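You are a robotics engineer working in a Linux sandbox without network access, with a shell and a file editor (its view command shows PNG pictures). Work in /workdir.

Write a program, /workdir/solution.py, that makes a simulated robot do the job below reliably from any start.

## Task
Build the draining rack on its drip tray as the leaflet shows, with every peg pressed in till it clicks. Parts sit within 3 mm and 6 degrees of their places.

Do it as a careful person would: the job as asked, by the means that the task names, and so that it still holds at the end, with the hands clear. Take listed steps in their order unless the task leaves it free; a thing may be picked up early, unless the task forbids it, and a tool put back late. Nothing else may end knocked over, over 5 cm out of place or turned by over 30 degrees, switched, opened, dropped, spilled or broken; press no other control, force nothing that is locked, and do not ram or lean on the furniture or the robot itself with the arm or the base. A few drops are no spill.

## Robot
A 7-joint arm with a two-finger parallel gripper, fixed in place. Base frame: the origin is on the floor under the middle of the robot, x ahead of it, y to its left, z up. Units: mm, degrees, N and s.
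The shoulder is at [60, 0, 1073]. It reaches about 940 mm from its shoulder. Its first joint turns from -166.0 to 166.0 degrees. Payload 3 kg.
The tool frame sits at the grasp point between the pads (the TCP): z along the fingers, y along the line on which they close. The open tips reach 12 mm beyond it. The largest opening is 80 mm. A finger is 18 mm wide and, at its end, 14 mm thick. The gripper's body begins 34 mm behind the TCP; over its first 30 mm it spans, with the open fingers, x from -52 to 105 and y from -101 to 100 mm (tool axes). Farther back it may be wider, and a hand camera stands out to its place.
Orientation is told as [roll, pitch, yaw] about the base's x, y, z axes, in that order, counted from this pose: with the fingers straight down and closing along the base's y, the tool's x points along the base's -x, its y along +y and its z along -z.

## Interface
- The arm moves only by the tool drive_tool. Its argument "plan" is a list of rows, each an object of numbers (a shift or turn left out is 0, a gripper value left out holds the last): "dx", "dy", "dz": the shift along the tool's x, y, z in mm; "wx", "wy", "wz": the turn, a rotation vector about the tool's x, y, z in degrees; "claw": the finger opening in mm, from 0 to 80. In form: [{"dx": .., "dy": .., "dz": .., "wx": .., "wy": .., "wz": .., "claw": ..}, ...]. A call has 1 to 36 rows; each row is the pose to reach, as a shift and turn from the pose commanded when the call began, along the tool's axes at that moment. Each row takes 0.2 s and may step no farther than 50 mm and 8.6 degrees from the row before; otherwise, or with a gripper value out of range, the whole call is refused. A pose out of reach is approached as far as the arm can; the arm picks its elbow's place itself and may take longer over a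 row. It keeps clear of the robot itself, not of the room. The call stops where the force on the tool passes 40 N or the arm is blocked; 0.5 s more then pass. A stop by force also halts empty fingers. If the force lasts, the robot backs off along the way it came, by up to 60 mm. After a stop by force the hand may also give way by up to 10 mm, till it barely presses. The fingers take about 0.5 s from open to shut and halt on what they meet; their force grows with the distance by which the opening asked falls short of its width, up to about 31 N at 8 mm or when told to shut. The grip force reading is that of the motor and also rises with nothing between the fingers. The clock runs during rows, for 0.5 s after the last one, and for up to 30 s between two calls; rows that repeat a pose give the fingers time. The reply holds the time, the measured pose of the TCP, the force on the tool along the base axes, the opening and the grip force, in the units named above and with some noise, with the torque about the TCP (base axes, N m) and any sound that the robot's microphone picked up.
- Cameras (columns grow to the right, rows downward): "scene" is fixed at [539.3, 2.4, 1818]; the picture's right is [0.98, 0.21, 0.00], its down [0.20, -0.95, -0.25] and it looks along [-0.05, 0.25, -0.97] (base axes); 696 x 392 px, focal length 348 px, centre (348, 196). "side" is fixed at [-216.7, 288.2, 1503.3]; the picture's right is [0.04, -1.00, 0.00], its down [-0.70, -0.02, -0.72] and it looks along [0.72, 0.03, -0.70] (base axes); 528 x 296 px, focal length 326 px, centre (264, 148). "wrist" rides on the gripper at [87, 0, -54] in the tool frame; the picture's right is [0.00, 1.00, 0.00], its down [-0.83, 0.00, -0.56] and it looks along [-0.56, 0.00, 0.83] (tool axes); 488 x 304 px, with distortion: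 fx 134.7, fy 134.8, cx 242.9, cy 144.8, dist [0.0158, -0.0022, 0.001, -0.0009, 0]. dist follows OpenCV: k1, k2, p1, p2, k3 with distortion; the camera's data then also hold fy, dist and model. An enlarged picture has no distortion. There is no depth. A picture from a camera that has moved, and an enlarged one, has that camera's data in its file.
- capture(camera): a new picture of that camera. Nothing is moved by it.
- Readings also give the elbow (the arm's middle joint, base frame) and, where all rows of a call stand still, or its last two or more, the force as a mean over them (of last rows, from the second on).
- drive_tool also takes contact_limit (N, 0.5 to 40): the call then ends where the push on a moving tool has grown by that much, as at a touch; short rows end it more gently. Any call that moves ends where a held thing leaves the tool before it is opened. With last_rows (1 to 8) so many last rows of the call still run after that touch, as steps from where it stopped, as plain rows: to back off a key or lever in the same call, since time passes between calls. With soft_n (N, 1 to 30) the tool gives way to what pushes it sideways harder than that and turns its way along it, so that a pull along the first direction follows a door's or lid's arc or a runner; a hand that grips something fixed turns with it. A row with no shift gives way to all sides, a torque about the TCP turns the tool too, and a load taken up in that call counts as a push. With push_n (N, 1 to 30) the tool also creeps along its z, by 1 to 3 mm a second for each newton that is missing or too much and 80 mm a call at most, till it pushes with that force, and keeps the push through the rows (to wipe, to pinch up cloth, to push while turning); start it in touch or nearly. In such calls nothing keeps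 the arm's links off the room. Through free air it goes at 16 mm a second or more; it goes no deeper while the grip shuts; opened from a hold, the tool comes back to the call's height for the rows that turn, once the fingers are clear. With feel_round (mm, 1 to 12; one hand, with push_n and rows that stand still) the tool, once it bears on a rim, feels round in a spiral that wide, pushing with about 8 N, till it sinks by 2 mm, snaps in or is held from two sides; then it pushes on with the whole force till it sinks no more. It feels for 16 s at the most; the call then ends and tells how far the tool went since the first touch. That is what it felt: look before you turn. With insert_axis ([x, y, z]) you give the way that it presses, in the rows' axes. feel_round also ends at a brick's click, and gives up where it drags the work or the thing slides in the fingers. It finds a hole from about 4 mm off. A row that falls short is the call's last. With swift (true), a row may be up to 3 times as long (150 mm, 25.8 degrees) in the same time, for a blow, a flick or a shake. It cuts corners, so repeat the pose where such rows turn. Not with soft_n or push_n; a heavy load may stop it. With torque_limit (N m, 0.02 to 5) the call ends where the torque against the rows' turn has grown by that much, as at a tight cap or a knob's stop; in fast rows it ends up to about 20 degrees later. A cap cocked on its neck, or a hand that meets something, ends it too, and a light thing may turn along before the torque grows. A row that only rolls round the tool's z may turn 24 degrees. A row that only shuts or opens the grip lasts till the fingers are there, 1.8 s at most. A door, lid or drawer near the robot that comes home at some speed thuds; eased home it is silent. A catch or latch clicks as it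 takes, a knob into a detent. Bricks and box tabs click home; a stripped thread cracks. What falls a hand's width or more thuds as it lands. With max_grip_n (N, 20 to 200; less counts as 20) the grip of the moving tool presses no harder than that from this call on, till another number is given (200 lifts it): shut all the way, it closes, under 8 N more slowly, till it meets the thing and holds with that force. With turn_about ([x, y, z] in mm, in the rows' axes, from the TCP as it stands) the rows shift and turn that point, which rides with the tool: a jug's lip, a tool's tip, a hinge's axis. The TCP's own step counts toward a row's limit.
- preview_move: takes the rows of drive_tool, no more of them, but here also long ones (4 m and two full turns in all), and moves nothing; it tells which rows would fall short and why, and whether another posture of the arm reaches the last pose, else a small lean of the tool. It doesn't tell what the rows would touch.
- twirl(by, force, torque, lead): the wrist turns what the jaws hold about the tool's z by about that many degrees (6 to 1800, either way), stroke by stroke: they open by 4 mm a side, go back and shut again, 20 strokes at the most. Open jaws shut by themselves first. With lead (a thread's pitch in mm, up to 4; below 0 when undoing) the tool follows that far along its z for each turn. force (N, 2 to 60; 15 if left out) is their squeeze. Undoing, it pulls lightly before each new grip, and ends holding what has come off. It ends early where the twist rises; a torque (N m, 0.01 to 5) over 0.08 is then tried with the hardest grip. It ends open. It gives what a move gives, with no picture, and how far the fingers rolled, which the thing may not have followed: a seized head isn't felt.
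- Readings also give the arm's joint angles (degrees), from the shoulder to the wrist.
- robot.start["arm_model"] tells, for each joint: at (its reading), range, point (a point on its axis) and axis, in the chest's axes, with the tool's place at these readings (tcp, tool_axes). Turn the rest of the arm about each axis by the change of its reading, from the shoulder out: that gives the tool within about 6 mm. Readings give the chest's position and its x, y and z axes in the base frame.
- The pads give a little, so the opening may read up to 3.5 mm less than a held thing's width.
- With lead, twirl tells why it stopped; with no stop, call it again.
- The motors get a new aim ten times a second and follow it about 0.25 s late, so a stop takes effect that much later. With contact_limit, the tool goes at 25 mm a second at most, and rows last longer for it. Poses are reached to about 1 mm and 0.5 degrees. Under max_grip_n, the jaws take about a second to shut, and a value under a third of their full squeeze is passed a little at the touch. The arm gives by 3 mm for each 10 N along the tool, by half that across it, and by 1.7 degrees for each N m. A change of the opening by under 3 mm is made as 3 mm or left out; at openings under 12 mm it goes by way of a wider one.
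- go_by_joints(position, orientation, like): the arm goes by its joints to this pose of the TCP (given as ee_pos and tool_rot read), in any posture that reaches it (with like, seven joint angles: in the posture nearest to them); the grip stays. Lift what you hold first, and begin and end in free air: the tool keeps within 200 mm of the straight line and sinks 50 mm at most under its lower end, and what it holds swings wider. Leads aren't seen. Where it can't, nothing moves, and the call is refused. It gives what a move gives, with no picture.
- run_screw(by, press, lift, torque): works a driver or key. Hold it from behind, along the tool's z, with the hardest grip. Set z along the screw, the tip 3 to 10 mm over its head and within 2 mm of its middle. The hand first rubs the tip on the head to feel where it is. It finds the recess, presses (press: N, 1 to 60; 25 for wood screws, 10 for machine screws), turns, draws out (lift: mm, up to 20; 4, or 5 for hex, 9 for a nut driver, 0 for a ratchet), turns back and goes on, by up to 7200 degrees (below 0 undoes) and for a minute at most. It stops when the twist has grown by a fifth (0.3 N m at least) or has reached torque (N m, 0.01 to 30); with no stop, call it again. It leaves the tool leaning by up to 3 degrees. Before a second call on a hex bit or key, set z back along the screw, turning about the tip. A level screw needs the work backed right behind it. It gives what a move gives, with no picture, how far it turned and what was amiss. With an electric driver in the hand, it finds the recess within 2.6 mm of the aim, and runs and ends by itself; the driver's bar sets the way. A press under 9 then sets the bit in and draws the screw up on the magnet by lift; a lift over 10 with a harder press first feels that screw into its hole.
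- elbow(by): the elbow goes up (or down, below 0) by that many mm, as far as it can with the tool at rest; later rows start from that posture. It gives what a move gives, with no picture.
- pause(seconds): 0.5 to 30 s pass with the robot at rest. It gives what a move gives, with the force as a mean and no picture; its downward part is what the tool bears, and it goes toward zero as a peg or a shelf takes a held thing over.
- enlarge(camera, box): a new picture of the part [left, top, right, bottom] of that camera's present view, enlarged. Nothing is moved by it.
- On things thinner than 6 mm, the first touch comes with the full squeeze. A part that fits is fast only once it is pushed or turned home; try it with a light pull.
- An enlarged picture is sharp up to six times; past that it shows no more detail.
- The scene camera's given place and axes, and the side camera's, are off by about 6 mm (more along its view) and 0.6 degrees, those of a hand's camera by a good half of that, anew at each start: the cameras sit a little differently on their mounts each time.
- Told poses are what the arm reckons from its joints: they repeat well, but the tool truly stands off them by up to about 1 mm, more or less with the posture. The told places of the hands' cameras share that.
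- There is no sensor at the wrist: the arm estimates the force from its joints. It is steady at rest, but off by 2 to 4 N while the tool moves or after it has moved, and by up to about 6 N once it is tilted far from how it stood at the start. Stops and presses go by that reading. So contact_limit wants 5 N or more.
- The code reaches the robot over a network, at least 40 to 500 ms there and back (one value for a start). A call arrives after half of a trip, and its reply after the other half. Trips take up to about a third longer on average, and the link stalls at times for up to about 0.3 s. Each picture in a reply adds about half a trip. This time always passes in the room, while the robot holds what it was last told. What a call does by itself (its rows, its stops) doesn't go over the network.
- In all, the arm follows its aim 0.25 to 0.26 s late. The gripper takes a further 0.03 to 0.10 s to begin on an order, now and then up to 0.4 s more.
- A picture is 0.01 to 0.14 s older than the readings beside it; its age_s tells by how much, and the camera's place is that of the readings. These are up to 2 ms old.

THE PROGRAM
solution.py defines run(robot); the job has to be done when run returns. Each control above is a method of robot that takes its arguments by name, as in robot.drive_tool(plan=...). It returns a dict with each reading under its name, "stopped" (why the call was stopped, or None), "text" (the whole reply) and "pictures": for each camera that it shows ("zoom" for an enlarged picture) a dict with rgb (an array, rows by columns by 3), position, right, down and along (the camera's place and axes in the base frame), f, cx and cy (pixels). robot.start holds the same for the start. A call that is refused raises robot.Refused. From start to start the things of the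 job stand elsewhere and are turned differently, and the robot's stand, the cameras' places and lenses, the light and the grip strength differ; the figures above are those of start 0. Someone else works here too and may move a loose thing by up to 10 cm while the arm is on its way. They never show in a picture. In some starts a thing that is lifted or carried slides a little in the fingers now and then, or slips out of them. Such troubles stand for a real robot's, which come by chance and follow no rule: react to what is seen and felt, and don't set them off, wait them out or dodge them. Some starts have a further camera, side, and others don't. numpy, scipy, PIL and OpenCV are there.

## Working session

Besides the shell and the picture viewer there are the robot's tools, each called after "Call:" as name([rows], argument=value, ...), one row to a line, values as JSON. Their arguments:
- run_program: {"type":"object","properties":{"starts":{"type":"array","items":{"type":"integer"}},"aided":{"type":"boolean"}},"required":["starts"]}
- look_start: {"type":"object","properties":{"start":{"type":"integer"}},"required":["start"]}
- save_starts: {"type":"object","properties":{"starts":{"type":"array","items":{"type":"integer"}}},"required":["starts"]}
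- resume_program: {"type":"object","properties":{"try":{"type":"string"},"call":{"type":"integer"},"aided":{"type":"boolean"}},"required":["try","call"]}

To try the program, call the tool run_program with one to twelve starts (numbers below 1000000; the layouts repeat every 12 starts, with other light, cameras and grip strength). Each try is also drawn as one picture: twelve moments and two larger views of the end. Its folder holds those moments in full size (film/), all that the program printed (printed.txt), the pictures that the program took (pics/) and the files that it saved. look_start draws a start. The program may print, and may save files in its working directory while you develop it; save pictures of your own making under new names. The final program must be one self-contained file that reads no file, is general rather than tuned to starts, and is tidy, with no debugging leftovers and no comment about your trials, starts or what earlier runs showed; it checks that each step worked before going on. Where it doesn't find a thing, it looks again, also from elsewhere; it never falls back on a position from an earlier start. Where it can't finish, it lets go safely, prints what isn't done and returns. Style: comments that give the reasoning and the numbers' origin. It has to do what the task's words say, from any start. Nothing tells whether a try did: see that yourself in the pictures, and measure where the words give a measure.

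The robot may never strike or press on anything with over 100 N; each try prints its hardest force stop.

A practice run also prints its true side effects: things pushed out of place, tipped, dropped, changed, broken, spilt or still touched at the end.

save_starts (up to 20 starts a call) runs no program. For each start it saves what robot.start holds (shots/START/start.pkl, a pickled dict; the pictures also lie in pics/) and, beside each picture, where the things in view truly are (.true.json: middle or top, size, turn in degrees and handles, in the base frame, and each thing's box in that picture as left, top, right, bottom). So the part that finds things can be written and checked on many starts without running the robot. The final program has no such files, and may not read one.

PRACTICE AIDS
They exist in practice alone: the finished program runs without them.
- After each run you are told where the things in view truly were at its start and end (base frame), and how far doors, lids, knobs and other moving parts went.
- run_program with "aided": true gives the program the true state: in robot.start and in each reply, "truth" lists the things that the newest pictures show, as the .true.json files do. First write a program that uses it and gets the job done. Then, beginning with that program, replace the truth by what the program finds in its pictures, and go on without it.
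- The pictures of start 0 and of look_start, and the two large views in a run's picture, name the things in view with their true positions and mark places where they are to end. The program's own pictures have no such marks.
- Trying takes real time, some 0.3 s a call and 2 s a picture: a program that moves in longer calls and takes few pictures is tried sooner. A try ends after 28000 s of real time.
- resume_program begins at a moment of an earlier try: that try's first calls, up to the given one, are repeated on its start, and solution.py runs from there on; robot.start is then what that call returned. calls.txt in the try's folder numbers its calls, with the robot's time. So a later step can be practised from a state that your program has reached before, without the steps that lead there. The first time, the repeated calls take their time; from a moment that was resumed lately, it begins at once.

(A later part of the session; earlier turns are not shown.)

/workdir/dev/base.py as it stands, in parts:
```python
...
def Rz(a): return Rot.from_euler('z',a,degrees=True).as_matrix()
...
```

View /workdir/dev/a.png

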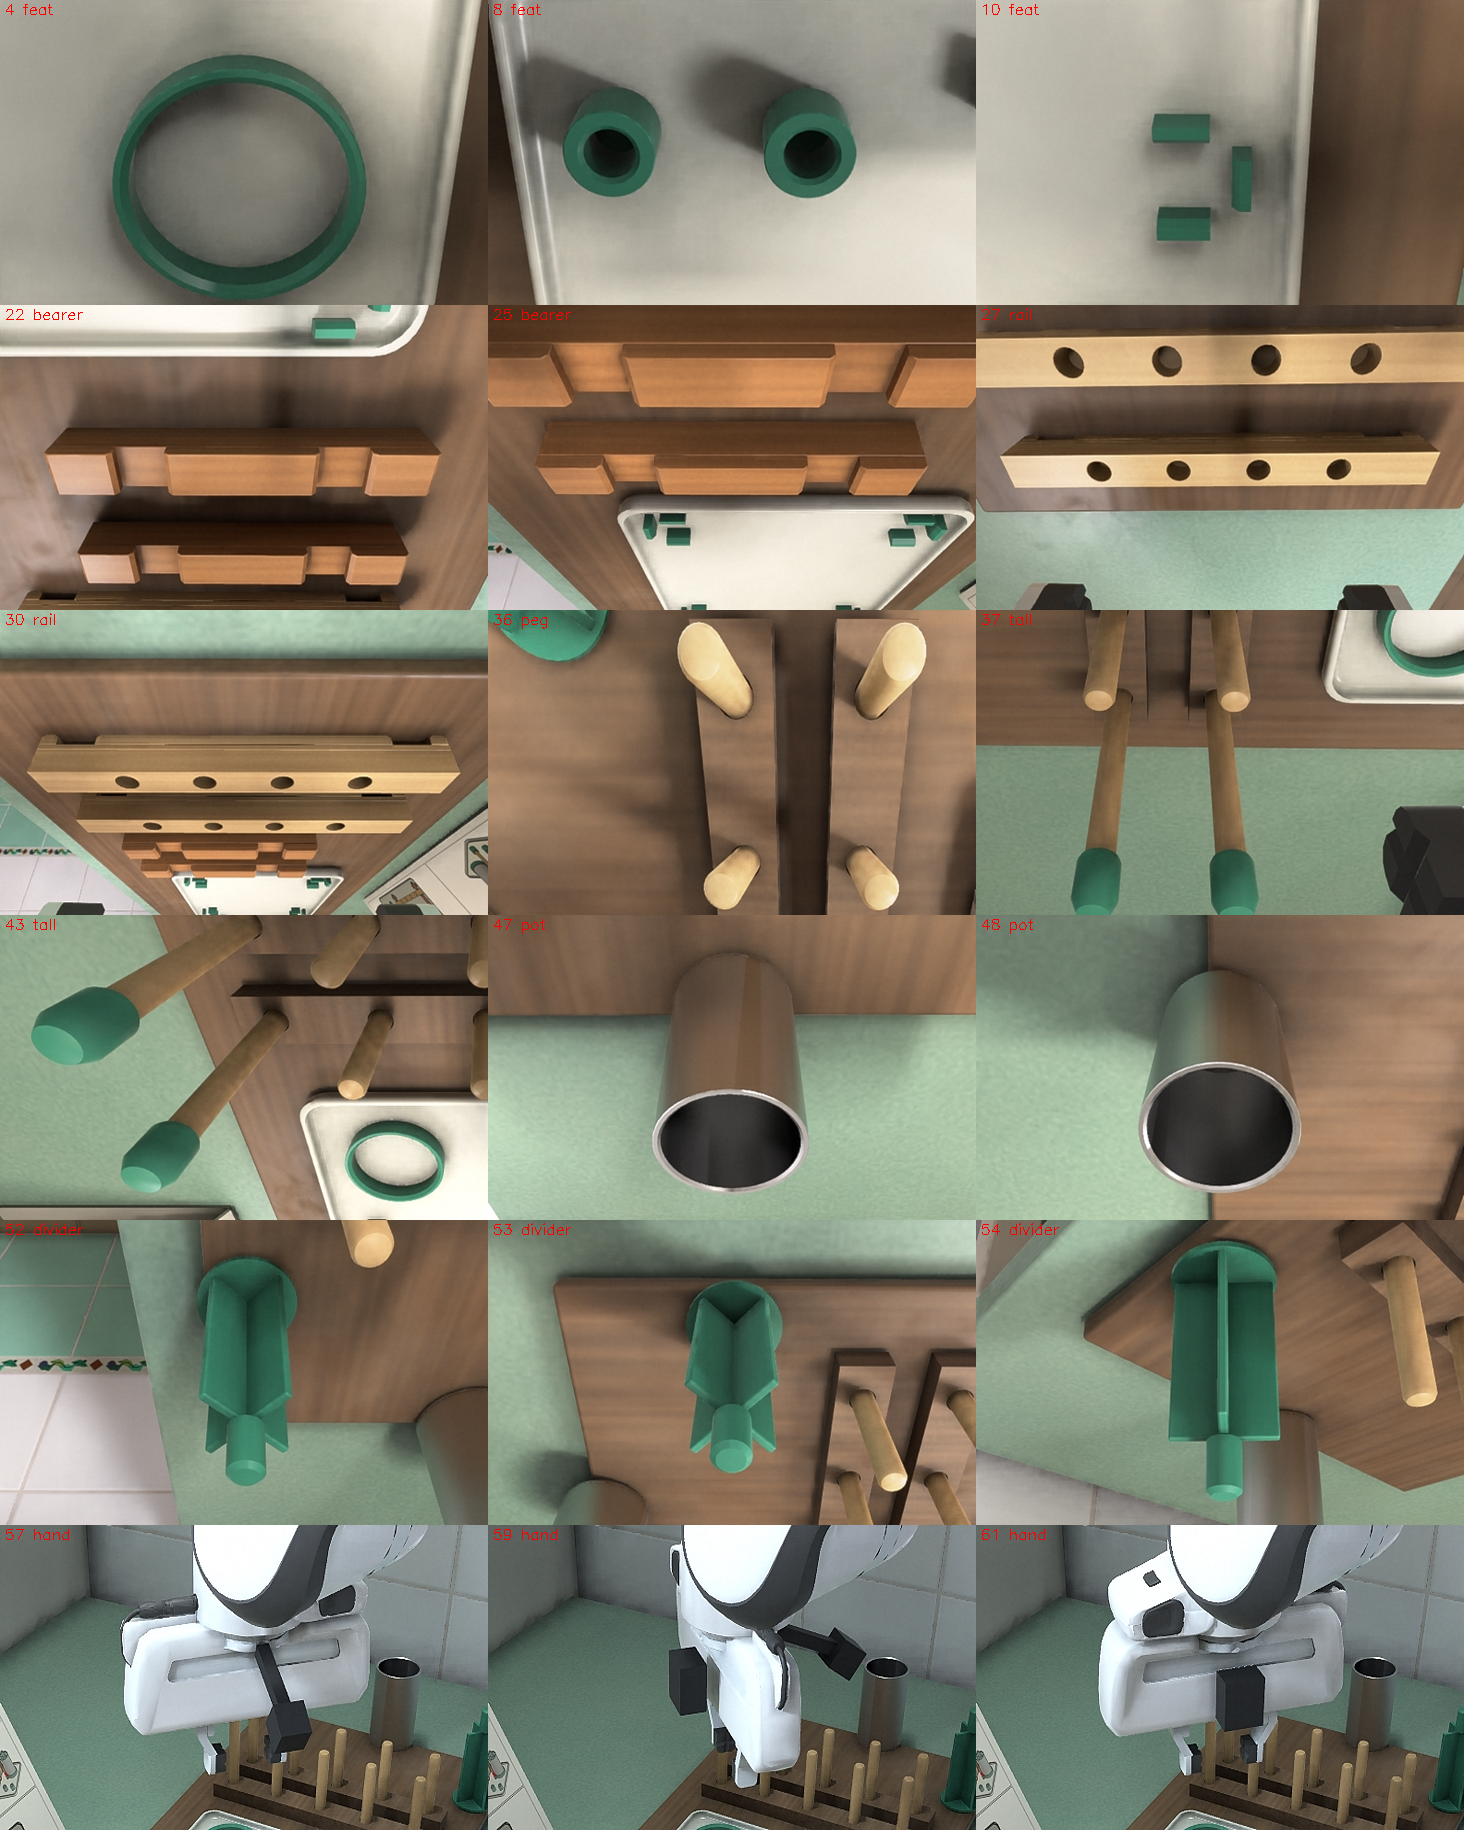

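```bash
cd /workdir; cat > dev/rect.py <<'E'
import pickle,cv2,numpy as np
from base import *
def proj(s,P):
    M=np.array([s['right'],s['down'],s['along']]); d=(P-s['position'])@M.T
    return np.stack([s['cx']+s['f']*d[...,0]/d[...,2],s['cy']+s['f']*d[...,1]/d[...,2]],-1)
def rect(s,o,ax,ay,xr,yr,k,grid=10):
    xs=np.arange(xr[0],xr[1],1/k); ys=np.arange(yr[1],yr[0],-1/k)
    X,Y=np.meshgrid(xs,ys); P=np.array(o)+X[...,None]*ax+Y[...,None]*ay
    uv=(proj(s,P)-.5).astype(np.float32); im=cv2.remap(s['rgb'],uv[...,0],uv[...,1],cv2.INTER_CUBIC)
    for x in range(int(np.ceil(xr[0]/grid))*grid,xr[1],grid):
        for y in range(int(np.ceil(yr[0]/grid))*grid,yr[1],grid):
            cv2.circle(im,(int((x-xr[0])*k),int((yr[1]-y)*k)),2 if x%50==0 and y%50==0 else 1,(255,0,0) if x%50==0 or y%50==0 else (0,0,255),-1)
    return im
if __name__=='__main__':
    S=pickle.load(open('../runs/006_start10/shots.pkl','rb'))[0]
    U=Rz(-45)
    ims=[rect(S[i],[545,265,750],U[:,0],U[:,1],(-200,160),(-110,110),3.5) for i in (1,3)]
    cv2.imwrite('a.png',np.vstack(ims)[...,::-1])
E
cd dev; python3 rect.py
```

```text
(no output)
```

View /workdir/dev/a.png

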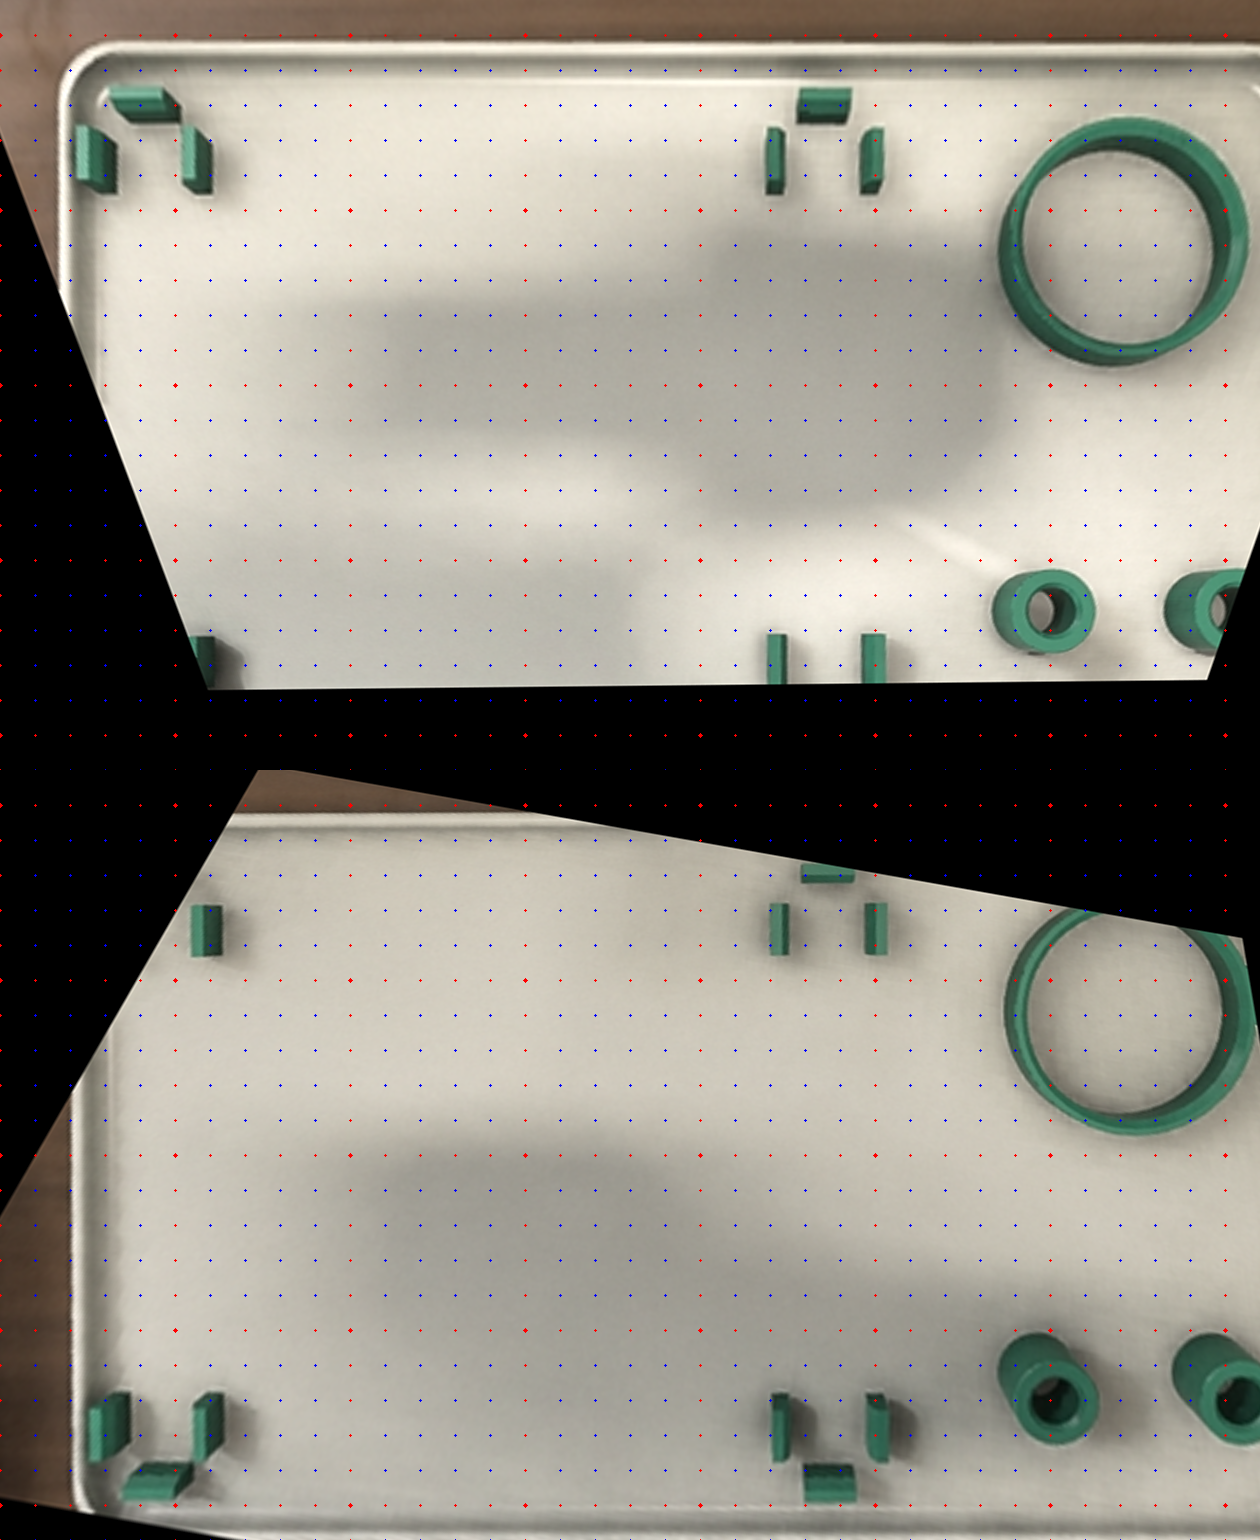

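```bash
cd /workdir/dev; cat > geo.py <<'E'
import pickle,cv2,numpy as np,sys
from base import *
from scipy.optimize import least_squares
from scipy.ndimage import gaussian_filter1d
def prism(prof,y0,y1): return np.array([(x,y,z) for x,z in prof for y in (y0,y1)],float)
def block(x0,x1,y0,y1,z0,z1): return prism([(x0,z0),(x1,z0),(x1,z1),(x0,z1)],y0,y1)
def lathe(prof,x=0,y=0,n=48):
    a=np.arange(n)*2*np.pi/n
    return np.vstack([np.c_[x+r*np.cos(a),y+r*np.sin(a),np.full(n,z)] for r,z in prof])
def put(V,x,y,z,yaw): return V@Rz(yaw).T+[x,y,z]
def cam(s,p):
    M=np.array([s['right'],s['down'],s['along']]); C=s['position']+M.T@[p['c0'],p['c1'],p['c2']]
    return C,Rot.from_rotvec([p['c3'],p['c4'],p['c5']],degrees=True).as_matrix().T@M
def proj(s,p,P):
    C,M=cam(s,p); d=(P-C)@M.T
    return np.c_[s['cx']+s['f']*d[:,0]/d[:,2]-.5,s['cy']+s['f']*d[:,1]/d[:,2]-.5],d[:,2]
def contour(s,p,pieces):
    H,W=s['rgb'].shape[:2]; mask=np.zeros((H,W),np.uint8); hulls=[]; off=0
    for V,mark in pieces:
        uv,d=proj(s,p,V)
        if d.min()>15:
            h=cv2.convexHull(uv.astype(np.float32),returnPoints=False)[:,0]; hulls.append((off,h,uv,mark))
            if mark in (0,2): cv2.fillConvexPoly(mask,np.round(uv[h]*16).astype(np.int32),1,shift=4)
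        off+=len(V)
    out=[]
    for off,h,uv,mark in hulls:
        if mark==2: continue
        a,b=h,np.roll(h,-1); e=uv[b]-uv[a]; L=np.linalg.norm(e,axis=1)+1e-9; cs=np.r_[0,np.cumsum(L)]
        if cs[-1]>2e4: continue
        t=np.arange(1,cs[-1],3.); i=np.searchsorted(cs,t)-1; fr=(t-cs[i])/L[i]
        q=uv[a[i]]+e[i]*fr[:,None]; n=np.c_[e[i,1],-e[i,0]]/L[i,None]
        n*=np.sign(((q-uv.mean(0))*n).sum(1))[:,None]
        ok=(q[:,0]>8)&(q[:,0]<W-9)&(q[:,1]>8)&(q[:,1]<H-9)
        o=np.clip(np.round(q+2.5*n).astype(int),0,[W-1,H-1])
        if not mark: ok&=mask[o[:,1],o[:,0]]==0
        out.append(np.c_[off+a[i],off+b[i],fr,q,n][ok])
    return np.vstack(out) if out else np.zeros((0,7))
def measure(s,c,R):
    im=s['rgb'].astype(np.float32); t=np.arange(-R-2,R+2.01,.5); q,n=c[:,3:5],c[:,5:7]; tg=np.c_[-n[:,1],n[:,0]]
    pr=0
    for k in (-1,0,1):
        xy=(q[:,None]+k*tg[:,None]+t[None,:,None]*n[:,None]).astype(np.float32)
        pr=pr+cv2.remap(im,xy[...,0],xy[...,1],cv2.INTER_LINEAR)/3
    g=gaussian_filter1d(pr,1.6,axis=1,order=1); G=np.linalg.norm(g,axis=2)
    l=g/(pr+20); l=l-.6*l.mean(2,keepdims=True); E=np.linalg.norm(l,axis=2)*np.exp(-.5*(t/R/.8)**2)
    pk=np.zeros_like(G,bool); pk[:,1:-1]=(G[:,1:-1]>=G[:,2:])&(G[:,1:-1]>=G[:,:-2])
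    j=np.clip((E*pk).argmax(1),1,len(t)-2); r=np.arange(len(j)); a,b,d=G[r,j-1],G[r,j],G[r,j+1]
    return t[j]+.5*np.clip(.5*(a-d)/(a-2*b+d-1e-9),-1,1),E[r,j]>.008
def fit(S,model,p,free,sched,show=(),sig=5):
    p=dict(p); p0=dict(p); S=[dict(s) for s in S]
    for R in sched:
        pieces=model(p); obs=[]
        for s in S:
            c=contour(s,p,pieces)
            if len(c)<5: continue
            d,ok=measure(s,c,R); obs.append((s,c[ok],d[ok]))
        def disp(pp):
            V=np.vstack([v for v,m in model(pp)]); o=[]
            for s,c,d in obs:
                uv,_=proj(s,pp,V); q=uv[c[:,0].astype(int)]*(1-c[:,2:3])+uv[c[:,1].astype(int)]*c[:,2:3]
                o.append(((q-c[:,3:5])*c[:,5:7]).sum(1))
            return np.concatenate(o)
        J=np.array([disp({**p,k:p[k]+.01})/.01 for k in free]).T; d=np.concatenate([o[2] for o in obs]); x=np.zeros(len(free))
        for it in range(8):
            r=d-J@x; w=1/(1+(r/max(.7,R/4))**2)**1.5
            x=np.linalg.solve((J.T*w)@J+np.eye(len(x))*20/sig**2,(J.T*w)@d+20/sig**2*np.array([p0[k]-p[k] for k in free]))
        for k,v in zip(free,x): p[k]+=v
    print('n',len(r),'med',np.median(abs(r)).round(2),'inl',(abs(r)<1.5).mean().round(2),{k:round(float(p[k]),2) for k in free})
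    ims=[]
    for i in show:
        s=S[i]; im=cv2.resize(s['rgb'],None,fx=1.5,fy=1.5,interpolation=cv2.INTER_CUBIC)[:450].copy()
        for q in contour(s,p,model(p))[:,3:5]: cv2.circle(im,tuple(np.round((q+.5)*1.5-.5).astype(int)),0,(255,0,0),1)
        ims.append(im)
    if ims: cv2.imwrite('a.png',np.vstack([np.hstack(ims[i:i+2]) for i in range(0,len(ims),2)])[...,::-1])
    return p
CAM=['c0','c1','c2','c3','c4','c5']
def tray(p):
    P=[]
    def stop(g,l): return prism([(g,0),(g+p['th'],0),(g+p['th'],p['h']),(g+p['ch'],p['h']),(g,p['h']-p['chz'])],-l/2,l/2)
    for u in (-p['span']/2,p['span']/2):
        for sv in (-1,1):
            P+=[put(stop(p['gap'],p['len']),u,sv*p['sv'],0,a) for a in (0,180)]
            P.append(put(stop(p['egap'],p['elen']),u,0,0,90*sv))
    P.append(lathe([(p['rr'],0),(p['rr'],p['rh'])],p['ru'],p['rv']))
    for k in 'ab': P.append(lathe([(p['sr'],0),(p['sr'],p['sh']-1),(p['sr']-1,p['sh'])],p['su'+k],p['sv'+k]))
    return [(put(V,p['x'],p['y'],p['z'],p['yaw']),0) for V in P]
if __name__=='__main__':
    S=pickle.load(open('../runs/006_start10/shots.pkl','rb'))[0]
    o=np.array([545,265,0])+Rz(-45)@[-60,-4,0]
    p=dict({k:0 for k in CAM},x=o[0],y=o[1],z=748,yaw=-45,span=190,th=4,h=9,ch=2,chz=2,gap=11,len=14,sv=66,egap=81,elen=14,rr=33,rh=12,ru=179,rv=42,sr=12,sh=18,sua=156,sub=205,sva=-58,svb=-58)
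    p=fit(S[:4],tray,p,CAM+['x','y','z','yaw'],(8,6,4,3))
    p=fit(S[:4],tray,p,list(p),(6,4,3,3))
    p=fit(S[:22],tray,p,list(p),(8,6,4,3,2,2),show=(4,8,10,15))
    pickle.dump(p,open('p10.pkl','wb'))
E
python3 geo.py
```

```text
n 825 med 0.56 inl 0.7 {'c0': 0.74, 'c1': 0.58, 'c2': 0.45, 'c3': -0.07, 'c4': -0.03, 'c5': -0.63, 'x': 500.66, 'y': 304.72, 'z': 748.02, 'yaw': -44.29}
n 902 med 0.12 inl 0.94 {'c0': 1.65, 'c1': 0.74, 'c2': 0.91, 'c3': -0.03, 'c4': -0.12, 'c5': -0.85, 'x': 500.34, 'y': 304.55, 'z': 748.35, 'yaw': -44.19, 'span': 190.41, 'th': 5.26, 'h': 9.55, 'ch': 1.78, 'chz': 2.68, 'gap': 10.97, 'len': 14.47, 'sv': 66.24, 'egap': 79.31, 'elen': 14.52, 'rr': 32.98, 'rh': 12.14, 'ru': 178.77, 'rv': 42.4, 'sr': 11.36, 'sh': 18.83, 'sua': 155.14, 'sub': 204.7, 'sva': -60.87, 'svb': -60.83}
n 2657 med 0.6 inl 0.78 {'c0': 1.62, 'c1': 3.36, 'c2': 3.13, 'c3': 0.55, 'c4': -0.12, 'c5': -0.79, 'x': 499.97, 'y': 304.31, 'z': 748.75, 'yaw': -44.28, 'span': 189.66, 'th': 5.02, 'h': 11.39, 'ch': 2.57, 'chz': 4.51, 'gap': 11.18, 'len': 14.2, 'sv': 66.26, 'egap': 79.35, 'elen': 14.56, 'rr': 31.37, 'rh': 15.4, 'ru': 177.13, 'rv': 42.04, 'sr': 11.33, 'sh': 18.8, 'sua': 153.9, 'sub': 202.99, 'sva': -59.77, 'svb': -59.73}
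```

View /workdir/dev/a.png

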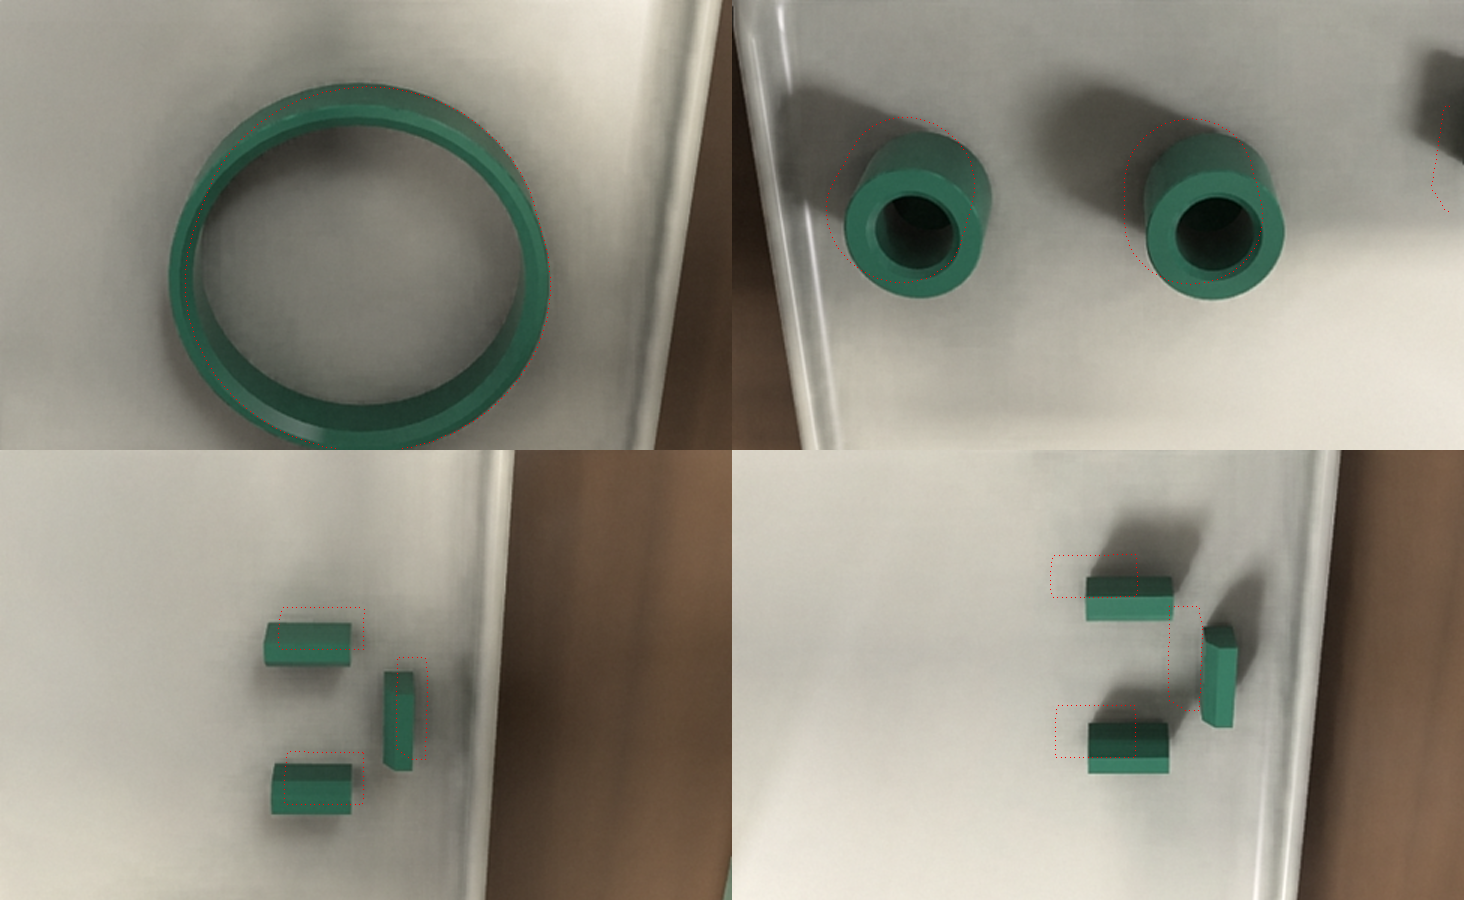

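```bash
cd /workdir/dev; python3 - <<'E'
import re
s=open('geo.py').read()
s=s.replace("l=g/(pr+20); l=l-.6*l.mean(2,keepdims=True); E=np.linalg.norm(l,axis=2)*np.exp(-.5*(t/R/.8)**2)",
"l=g/(pr+20); l=l-.6*l.mean(2,keepdims=True); E=(np.linalg.norm(l,axis=2) if DIR[0] is None else l@np.array(DIR[0]))*np.exp(-.5*(t/R/.8)**2)")
s=s.replace("def measure","DIR=[None]\ndef measure")
s=s[:s.index("    p=fit(S[:4],tray,p,CAM")]+'''    DIR[0]=[1,-1,0]
    p=fit(S[:22],tray,p,CAM+['x','y','z','yaw'],(30,30,25,20,15,10,8))
    p=fit(S[:22],tray,p,list(p),(10,8,6,4,3,2,2),show=(0,1,4,8,10,15))
    pickle.dump(p,open('p10.pkl','wb'))
'''
open('geo.py','w').write(s)
E
python3 geo.py
```

```text
n 3178 med 2.43 inl 0.36 {'c0': 1.04, 'c1': -2.35, 'c2': 1.53, 'c3': -0.5, 'c4': -0.16, 'c5': -0.24, 'x': 496.34, 'y': 304.4, 'z': 750.37, 'yaw': -44.12}
n 3690 med 0.27 inl 0.92 {'c0': 2.37, 'c1': -0.92, 'c2': 6.57, 'c3': -0.09, 'c4': -0.55, 'c5': -0.16, 'x': 497.21, 'y': 303.36, 'z': 751.76, 'yaw': -44.94, 'span': 190.93, 'th': 5.01, 'h': 10.0, 'ch': 1.93, 'chz': 2.83, 'gap': 10.64, 'len': 14.09, 'sv': 68.08, 'egap': 80.73, 'elen': 14.09, 'rr': 32.02, 'rh': 11.61, 'ru': 176.5, 'rv': 44.8, 'sr': 10.96, 'sh': 18.89, 'sua': 153.44, 'sub': 201.44, 'sva': -55.19, 'svb': -55.21}
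```

View /workdir/dev/a.png

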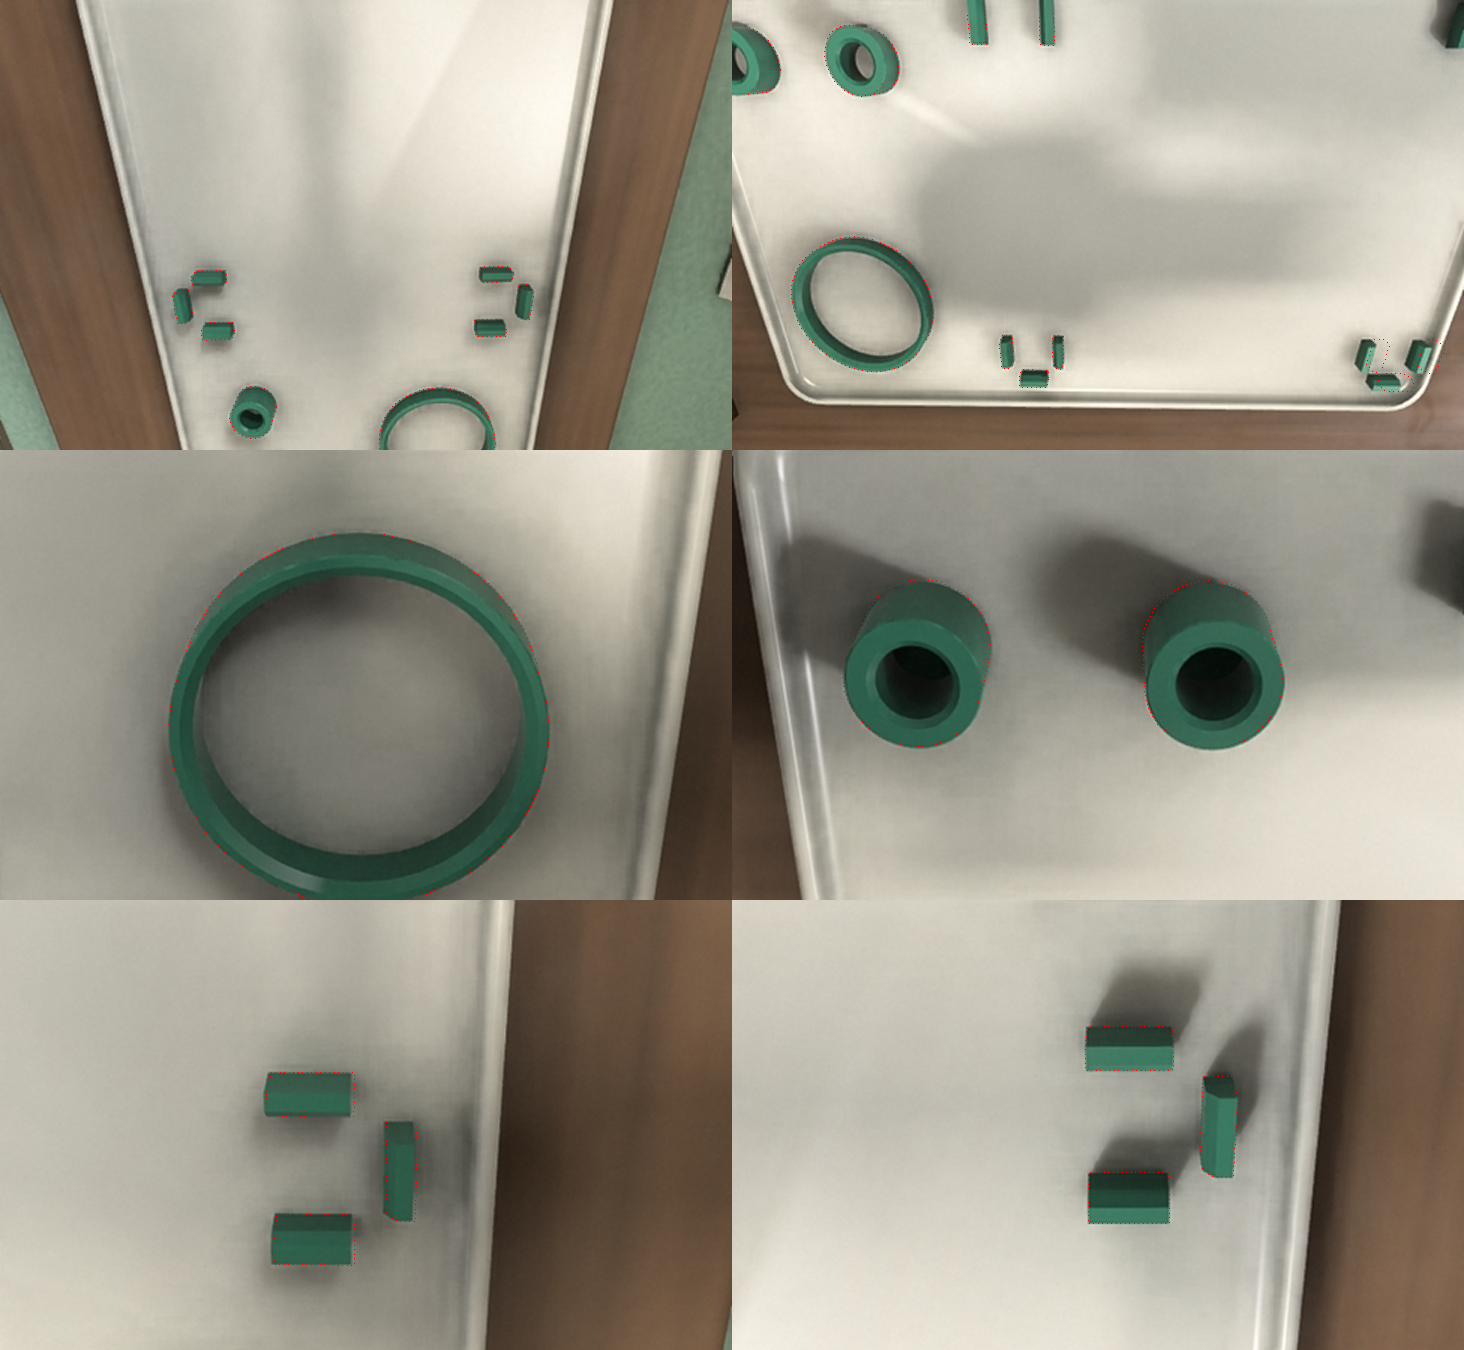

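```bash
cd /workdir/dev; cat > g2.py <<'E'
from geo import *
S=pickle.load(open('../runs/006_start10/shots.pkl','rb'))[0]
p=pickle.load(open('p10.pkl','rb')); d=Rz(-45)@[3.4,0,0]; p['x']+=d[0]; p['y']+=d[1]; p['span']=184
for k in('ru','sua','sub'): p[k]-=3.4
DIR[0]=[1,-1,0]
p=fit(S[:22],tray,p,list(p),(10,8,6,4,3,2,2))
p=fit(S[:22],tray,p,list(p),(4,3,2,2),sig=20)
pickle.dump(p,open('p10b.pkl','wb'))
C={k:p[k] for k in CAM}
DIR[0]=None
def bearer(p):
    n0,n1,zf,c,cz=p['n']-p['nw']/2,p['n']+p['nw']/2,p['zf'],p['c'],p['cz']; L,H,w=p['L']/2,p['H'],p['w']/2
    P=[block(-L,L,-w,w,0,zf),prism([(-n0,0),(n0,0),(n0,H-cz),(n0-c,H),(-n0+c,H),(-n0,H-cz)],-w,w)]
    e=prism([(n1,0),(L,0),(L,H),(n1+c,H),(n1,H-cz)],-w,w); P+=[e,e*[-1,1,1]]
    return [(put(V,p['x'],p['y'],p['z'],p['yaw']),0) for V in P]
b=dict(C,x=361,y=389,z=745,yaw=45,n=45,nw=22,zf=18,c=2,cz=2,L=160,H=26,w=20)
b=fit(S[22:27],bearer,b,['x','y','z','yaw'],(8,6,4,3))
b=fit(S[22:27],bearer,b,[k for k in b if k not in CAM],(8,6,4,3,2,2),show=range(2))
A_=cv2.imread('a.png')
def rail(p):
    n0,n1,zf,c,cz=p['n']-p['nw']/2,p['n']+p['nw']/2,p['zf'],p['c'],p['cz']; L,H,w=p['L']/2,p['H'],p['w']/2
    P=[block(-L,L,-w,w,zf,H),prism([(-n0,H),(n0,H),(n0,cz),(n0-c,0),(-n0+c,0),(-n0,cz)],-w,w)]
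    e=prism([(n1,H),(L,H),(L,0),(n1+c,0),(n1,cz)],-w,w); P+=[e,e*[-1,1,1]]
    P=[(V,0) for V in P]+[(lathe([(p['hr'],H)],k*p['pitch']),1) for k in (-1.5,-.5,.5,1.5)]
    return [(put(V,p['x'],p['y'],p['z'],p['yaw']),m) for V,m in P]
r=dict(C,x=258,y=520,z=745,yaw=45,n=92,nw=22,zf=8,c=2,cz=2,L=224,H=26,w=20,hr=6.5,pitch=41)
r=fit(S[27:32],rail,r,['x','y','z','yaw','pitch'],(8,6,4,3))
r=fit(S[27:32],rail,r,[k for k in r if k not in CAM],(8,6,4,3,2,2),show=(0,3))
cv2.imwrite('a.png',np.vstack([A_,cv2.imread('a.png')]))
E
python3 g2.py
```

```text
n 4543 med 0.31 inl 0.94 {'c0': 2.53, 'c1': -1.17, 'c2': 7.18, 'c3': -0.07, 'c4': -0.59, 'c5': -0.16, 'x': 499.65, 'y': 301.02, 'z': 751.13, 'yaw': -44.98, 'span': 184.12, 'th': 5.01, 'h': 10.0, 'ch': 1.96, 'chz': 2.86, 'gap': 10.64, 'len': 14.06, 'sv': 68.05, 'egap': 80.69, 'elen': 14.06, 'rr': 31.99, 'rh': 11.68, 'ru': 173.08, 'rv': 44.88, 'sr': 10.93, 'sh': 19.01, 'sua': 150.11, 'sub': 198.05, 'sva': -55.12, 'svb': -55.11}
n 4551 med 0.32 inl 0.94 {'c0': 2.56, 'c1': -5.29, 'c2': 13.26, 'c3': -0.07, 'c4': -0.59, 'c5': -0.16, 'x': 499.64, 'y': 301.02, 'z': 743.79, 'yaw': -44.98, 'span': 184.13, 'th': 5.0, 'h': 10.01, 'ch': 1.94, 'chz': 2.88, 'gap': 10.65, 'len': 14.06, 'sv': 68.06, 'egap': 80.69, 'elen': 14.07, 'rr': 31.97, 'rh': 11.74, 'ru': 173.08, 'rv': 44.85, 'sr': 10.92, 'sh': 19.07, 'sua': 150.09, 'sub': 198.02, 'sva': -55.12, 'svb': -55.1}
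n 1676 med 1.01 inl 0.57 {'x': 361.14, 'y': 389.17, 'z': 740.87, 'yaw': 44.94}
n 1636 med 0.39 inl 0.81 {'x': 361.54, 'y': 389.42, 'z': 740.89, 'yaw': 45.05, 'n': 41.98, 'nw': 21.68, 'zf': 17.93, 'c': 1.87, 'cz': 2.45, 'L': 155.69, 'H': 24.67, 'w': 19.58}
n 2661 med 1.28 inl 0.54 {'x': 258.38, 'y': 519.67, 'z': 739.46, 'yaw': 45.09, 'pitch': 41.3}
n 2689 med 0.34 inl 0.67 {'x': 258.87, 'y': 520.13, 'z': 740.71, 'yaw': 45.07, 'n': 90.14, 'nw': 20.94, 'zf': 6.57, 'c': 2.21, 'cz': 1.6, 'L': 219.04, 'H': 24.87, 'w': 19.66, 'hr': 6.05, 'pitch': 41.09}
```

View /workdir/dev/a.png

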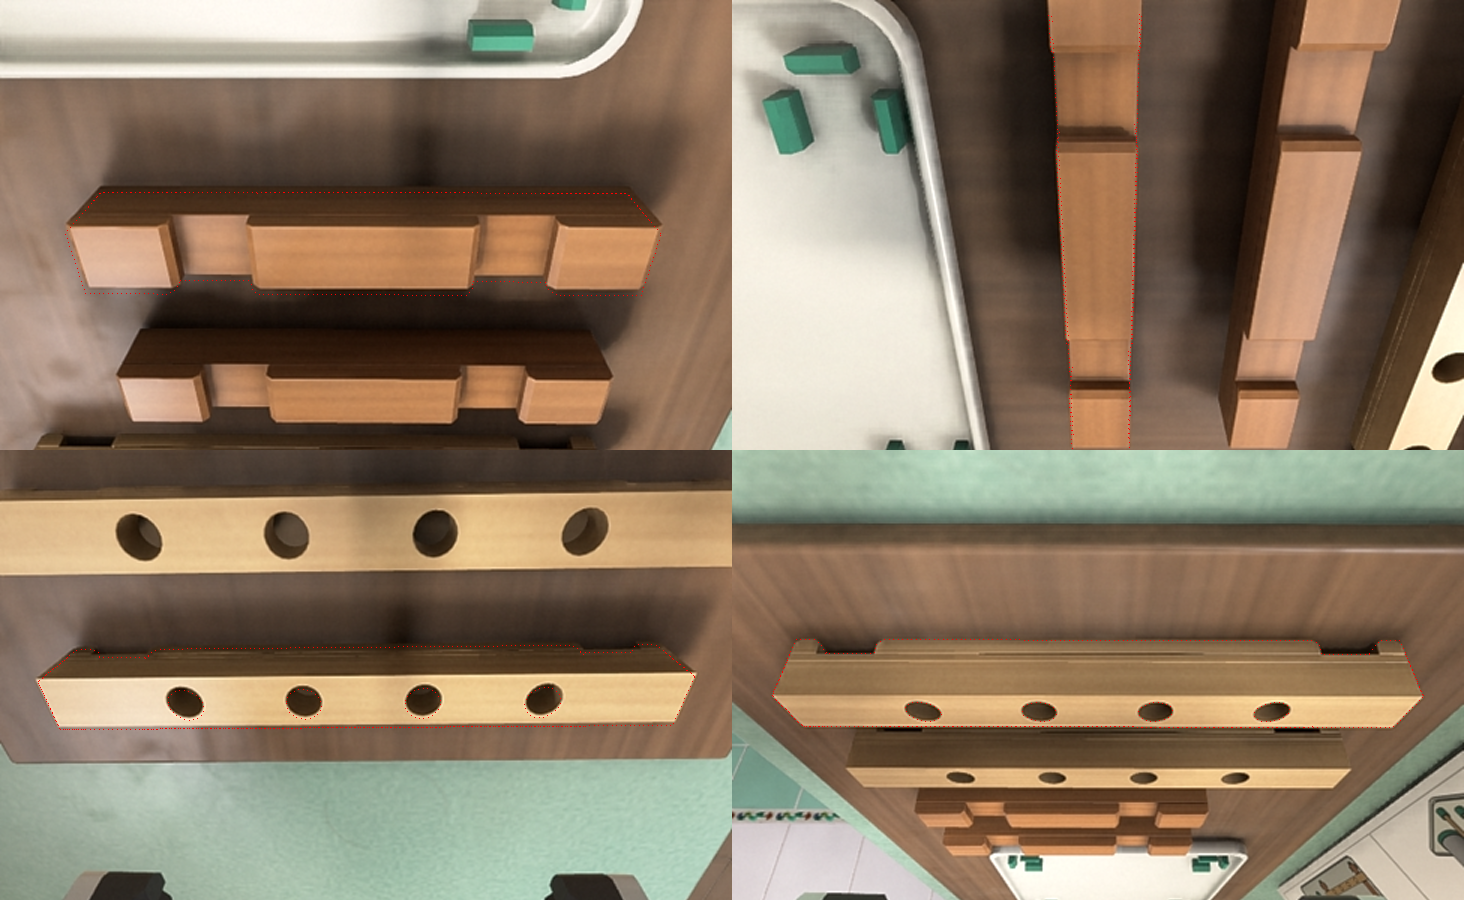

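```bash
cd /workdir/dev; python3 - <<'E'
s=open('g2.py').read()
head=s[:s.index("p=fit(S[:22]")].replace("p10.pkl","p10b.pkl")
head=head[:head.index("; d=Rz")]+"\n"
defs=s[s.index("def bearer"):s.index("b=dict(")]+s[s.index("def rail"):s.index("r=dict(")]
open('g3.py','w').write(head+defs+'''
def sub(p,pre): return {**{k:p[k] for k in CAM},**{k[len(pre):]:v for k,v in p.items() if k.startswith(pre)}}
def allm(p): return tray(sub(p,'t_'))+bearer(sub(p,'b_'))+rail(sub(p,'r_'))
q={k:p[k] for k in CAM}; q.update({'t_'+k:v for k,v in p.items() if k not in CAM})
# slide along the tool axis
dz=8; q['t_z']+=dz; q['c1']+=.5628*dz; q['c2']-=.8266*dz
q.update({'b_'+k:v for k,v in dict(x=361,y=389,z=745,yaw=45,n=43,nw=21.4,zf=19,c=2,cz=2,L=160,H=26,w=20).items()})
q.update({'r_'+k:v for k,v in dict(x=258,y=520,z=745,yaw=45,n=92,nw=21.4,zf=7,c=2,cz=2,L=224,H=26,w=20,hr=6.3,pitch=42).items()})
pose=[a+k for a in('t_','b_','r_') for k in('x','y','z','yaw')]
q=fit(S[:32],allm,q,CAM+pose,(8,6,5,4,4,3,3),sig=20)
q=fit(S[:32],allm,q,[k for k in q if not k.startswith('t_') or k in pose],(4,3,3,2,2),sig=20)
pickle.dump(q,open('p10c.pkl','wb'))
C={k:q[k] for k in CAM}
def peg(p): return [(put(lathe([(p['r'],18),(p['r'],p['H']-p['cz']),(p['r']-p['c'],p['H'])]),p['x'],p['y'],745,0),0)]
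g=dict(C,x=643,y=-21,r=6,H=80,c=1.5,cz=2)
g=fit([S[i] for i in (33,36,39,42,45)],peg,g,['x','y','r','H','c','cz'],(8,6,4,3,2),show=(0,1)); I=[cv2.imread('a.png')]
def tall(p): return [(put(lathe(pr),p['x'],p['y'],745,0),0) for pr in([(p['r'],18),(p['r'],110)],[(p['r0'],p['z0']),(p['r1'],p['z1']),(p['r1'],p['z2']),(p['r3'],p['H'])])]
g=dict(C,x=764,y=170,r=6,H=130,r0=6.5,z0=104,r1=8.5,z1=108,z2=124,r3=5)
g=fit([S[i] for i in (34,37,40,43,46)],tall,g,[k for k in g if k not in CAM],(10,8,6,4,3,2),show=(1,3)); I+=[cv2.imread('a.png')]
def pot(p): return [(put(lathe(pr),p['x'],p['y'],745,0),m) for pr,m in(([(p['r0'],0),(p['r'],p['H'])],0),([(p['ri'],p['H'])],1))]
g=dict(C,x=817,y=-59,r=27.5,r0=27.5,H=90,ri=25)
g=fit(S[47:52],pot,g,[k for k in g if k not in CAM],(4,3,2),show=(0,2)); I+=[cv2.imread('a.png')]
def div(p):
    f=block(-p['f'],p['f'],-p['t'],p['t'],0,p['fh'])
    return [(put(V,p['x'],p['y'],745,p['yaw']),0) for V in (lathe([(p['r'],0),(p['r'],p['bh'])]),f,f@Rz(90).T,lathe([(p['k'],p['fh']-3),(p['k'],p['H']-p['c']),(p['k']-p['c'],p['H'])]))]
g=dict(C,x=665,y=-93,yaw=-89,r=24,bh=3,f=21,t=1.5,fh=88,k=7,H=108,c=2); DIR[0]=[1,-1,0]
g=fit(S[52:57],div,g,[k for k in g if k not in CAM],(12,8,6,4,3,2),show=(0,2)); I+=[cv2.imread('a.png')]
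cv2.imwrite('a.png',cv2.resize(np.vstack(I),None,fx=.8,fy=.8,interpolation=cv2.INTER_AREA))
''')
E
python3 g3.py
```

```text
n 10504 med 0.34 inl 0.93 {'c0': 2.55, 'c1': -1.28, 'c2': 6.62, 'c3': -0.16, 'c4': -0.58, 'c5': -0.16, 't_x': 499.64, 't_y': 301.0, 't_z': 751.5, 't_yaw': -44.98, 'b_x': 361.57, 'b_y': 389.2, 'b_z': 744.75, 'b_yaw': 45.05, 'r_x': 258.84, 'r_y': 520.21, 'r_z': 744.62, 'r_yaw': 45.06}
n 10464 med 0.28 inl 0.96 {'c0': 2.64, 'c1': -1.38, 'c2': 7.18, 'c3': -0.11, 'c4': -0.61, 'c5': -0.17, 't_x': 499.64, 't_y': 301.01, 't_z': 751.06, 't_yaw': -44.98, 'b_x': 361.71, 'b_y': 389.29, 'b_z': 745.0, 'b_yaw': 45.05, 'b_n': 42.26, 'b_nw': 21.15, 'b_zf': 17.5, 'b_c': 2.05, 'b_cz': 1.58, 'b_L': 158.68, 'b_H': 24.54, 'b_w': 20.42, 'r_x': 258.83, 'r_y': 520.21, 'r_z': 744.72, 'r_yaw': 45.06, 'r_n': 91.68, 'r_nw': 20.41, 'r_zf': 6.75, 'r_c': 2.49, 'r_cz': 2.6, 'r_L': 223.61, 'r_H': 25.49, 'r_w': 20.06, 'r_hr': 6.24, 'r_pitch': 41.96}
n 556 med 0.35 inl 0.95 {'x': 644.7, 'y': -20.93, 'r': 6.03, 'H': 77.96, 'c': 0.83, 'cz': 2.11}
n 771 med 0.23 inl 0.98 {'x': 764.9, 'y': 170.04, 'r': 5.96, 'H': 128.31, 'r0': 5.67, 'z0': 104.47, 'r1': 8.4, 'z1': 109.06, 'z2': 123.01, 'r3': 5.81}
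n 1670 med 0.58 inl 0.9 {'x': 817.87, 'y': -58.31, 'r': 27.84, 'r0': 27.08, 'H': 87.98, 'ri': 24.85}
n 1019 med 0.28 inl 0.92 {'x': 666.63, 'y': -92.38, 'yaw': -88.95, 'r': 23.54, 'bh': 5.33, 'f': 21.83, 't': 1.35, 'fh': 83.17, 'k': 6.98, 'H': 107.52, 'c': 2.42}
```

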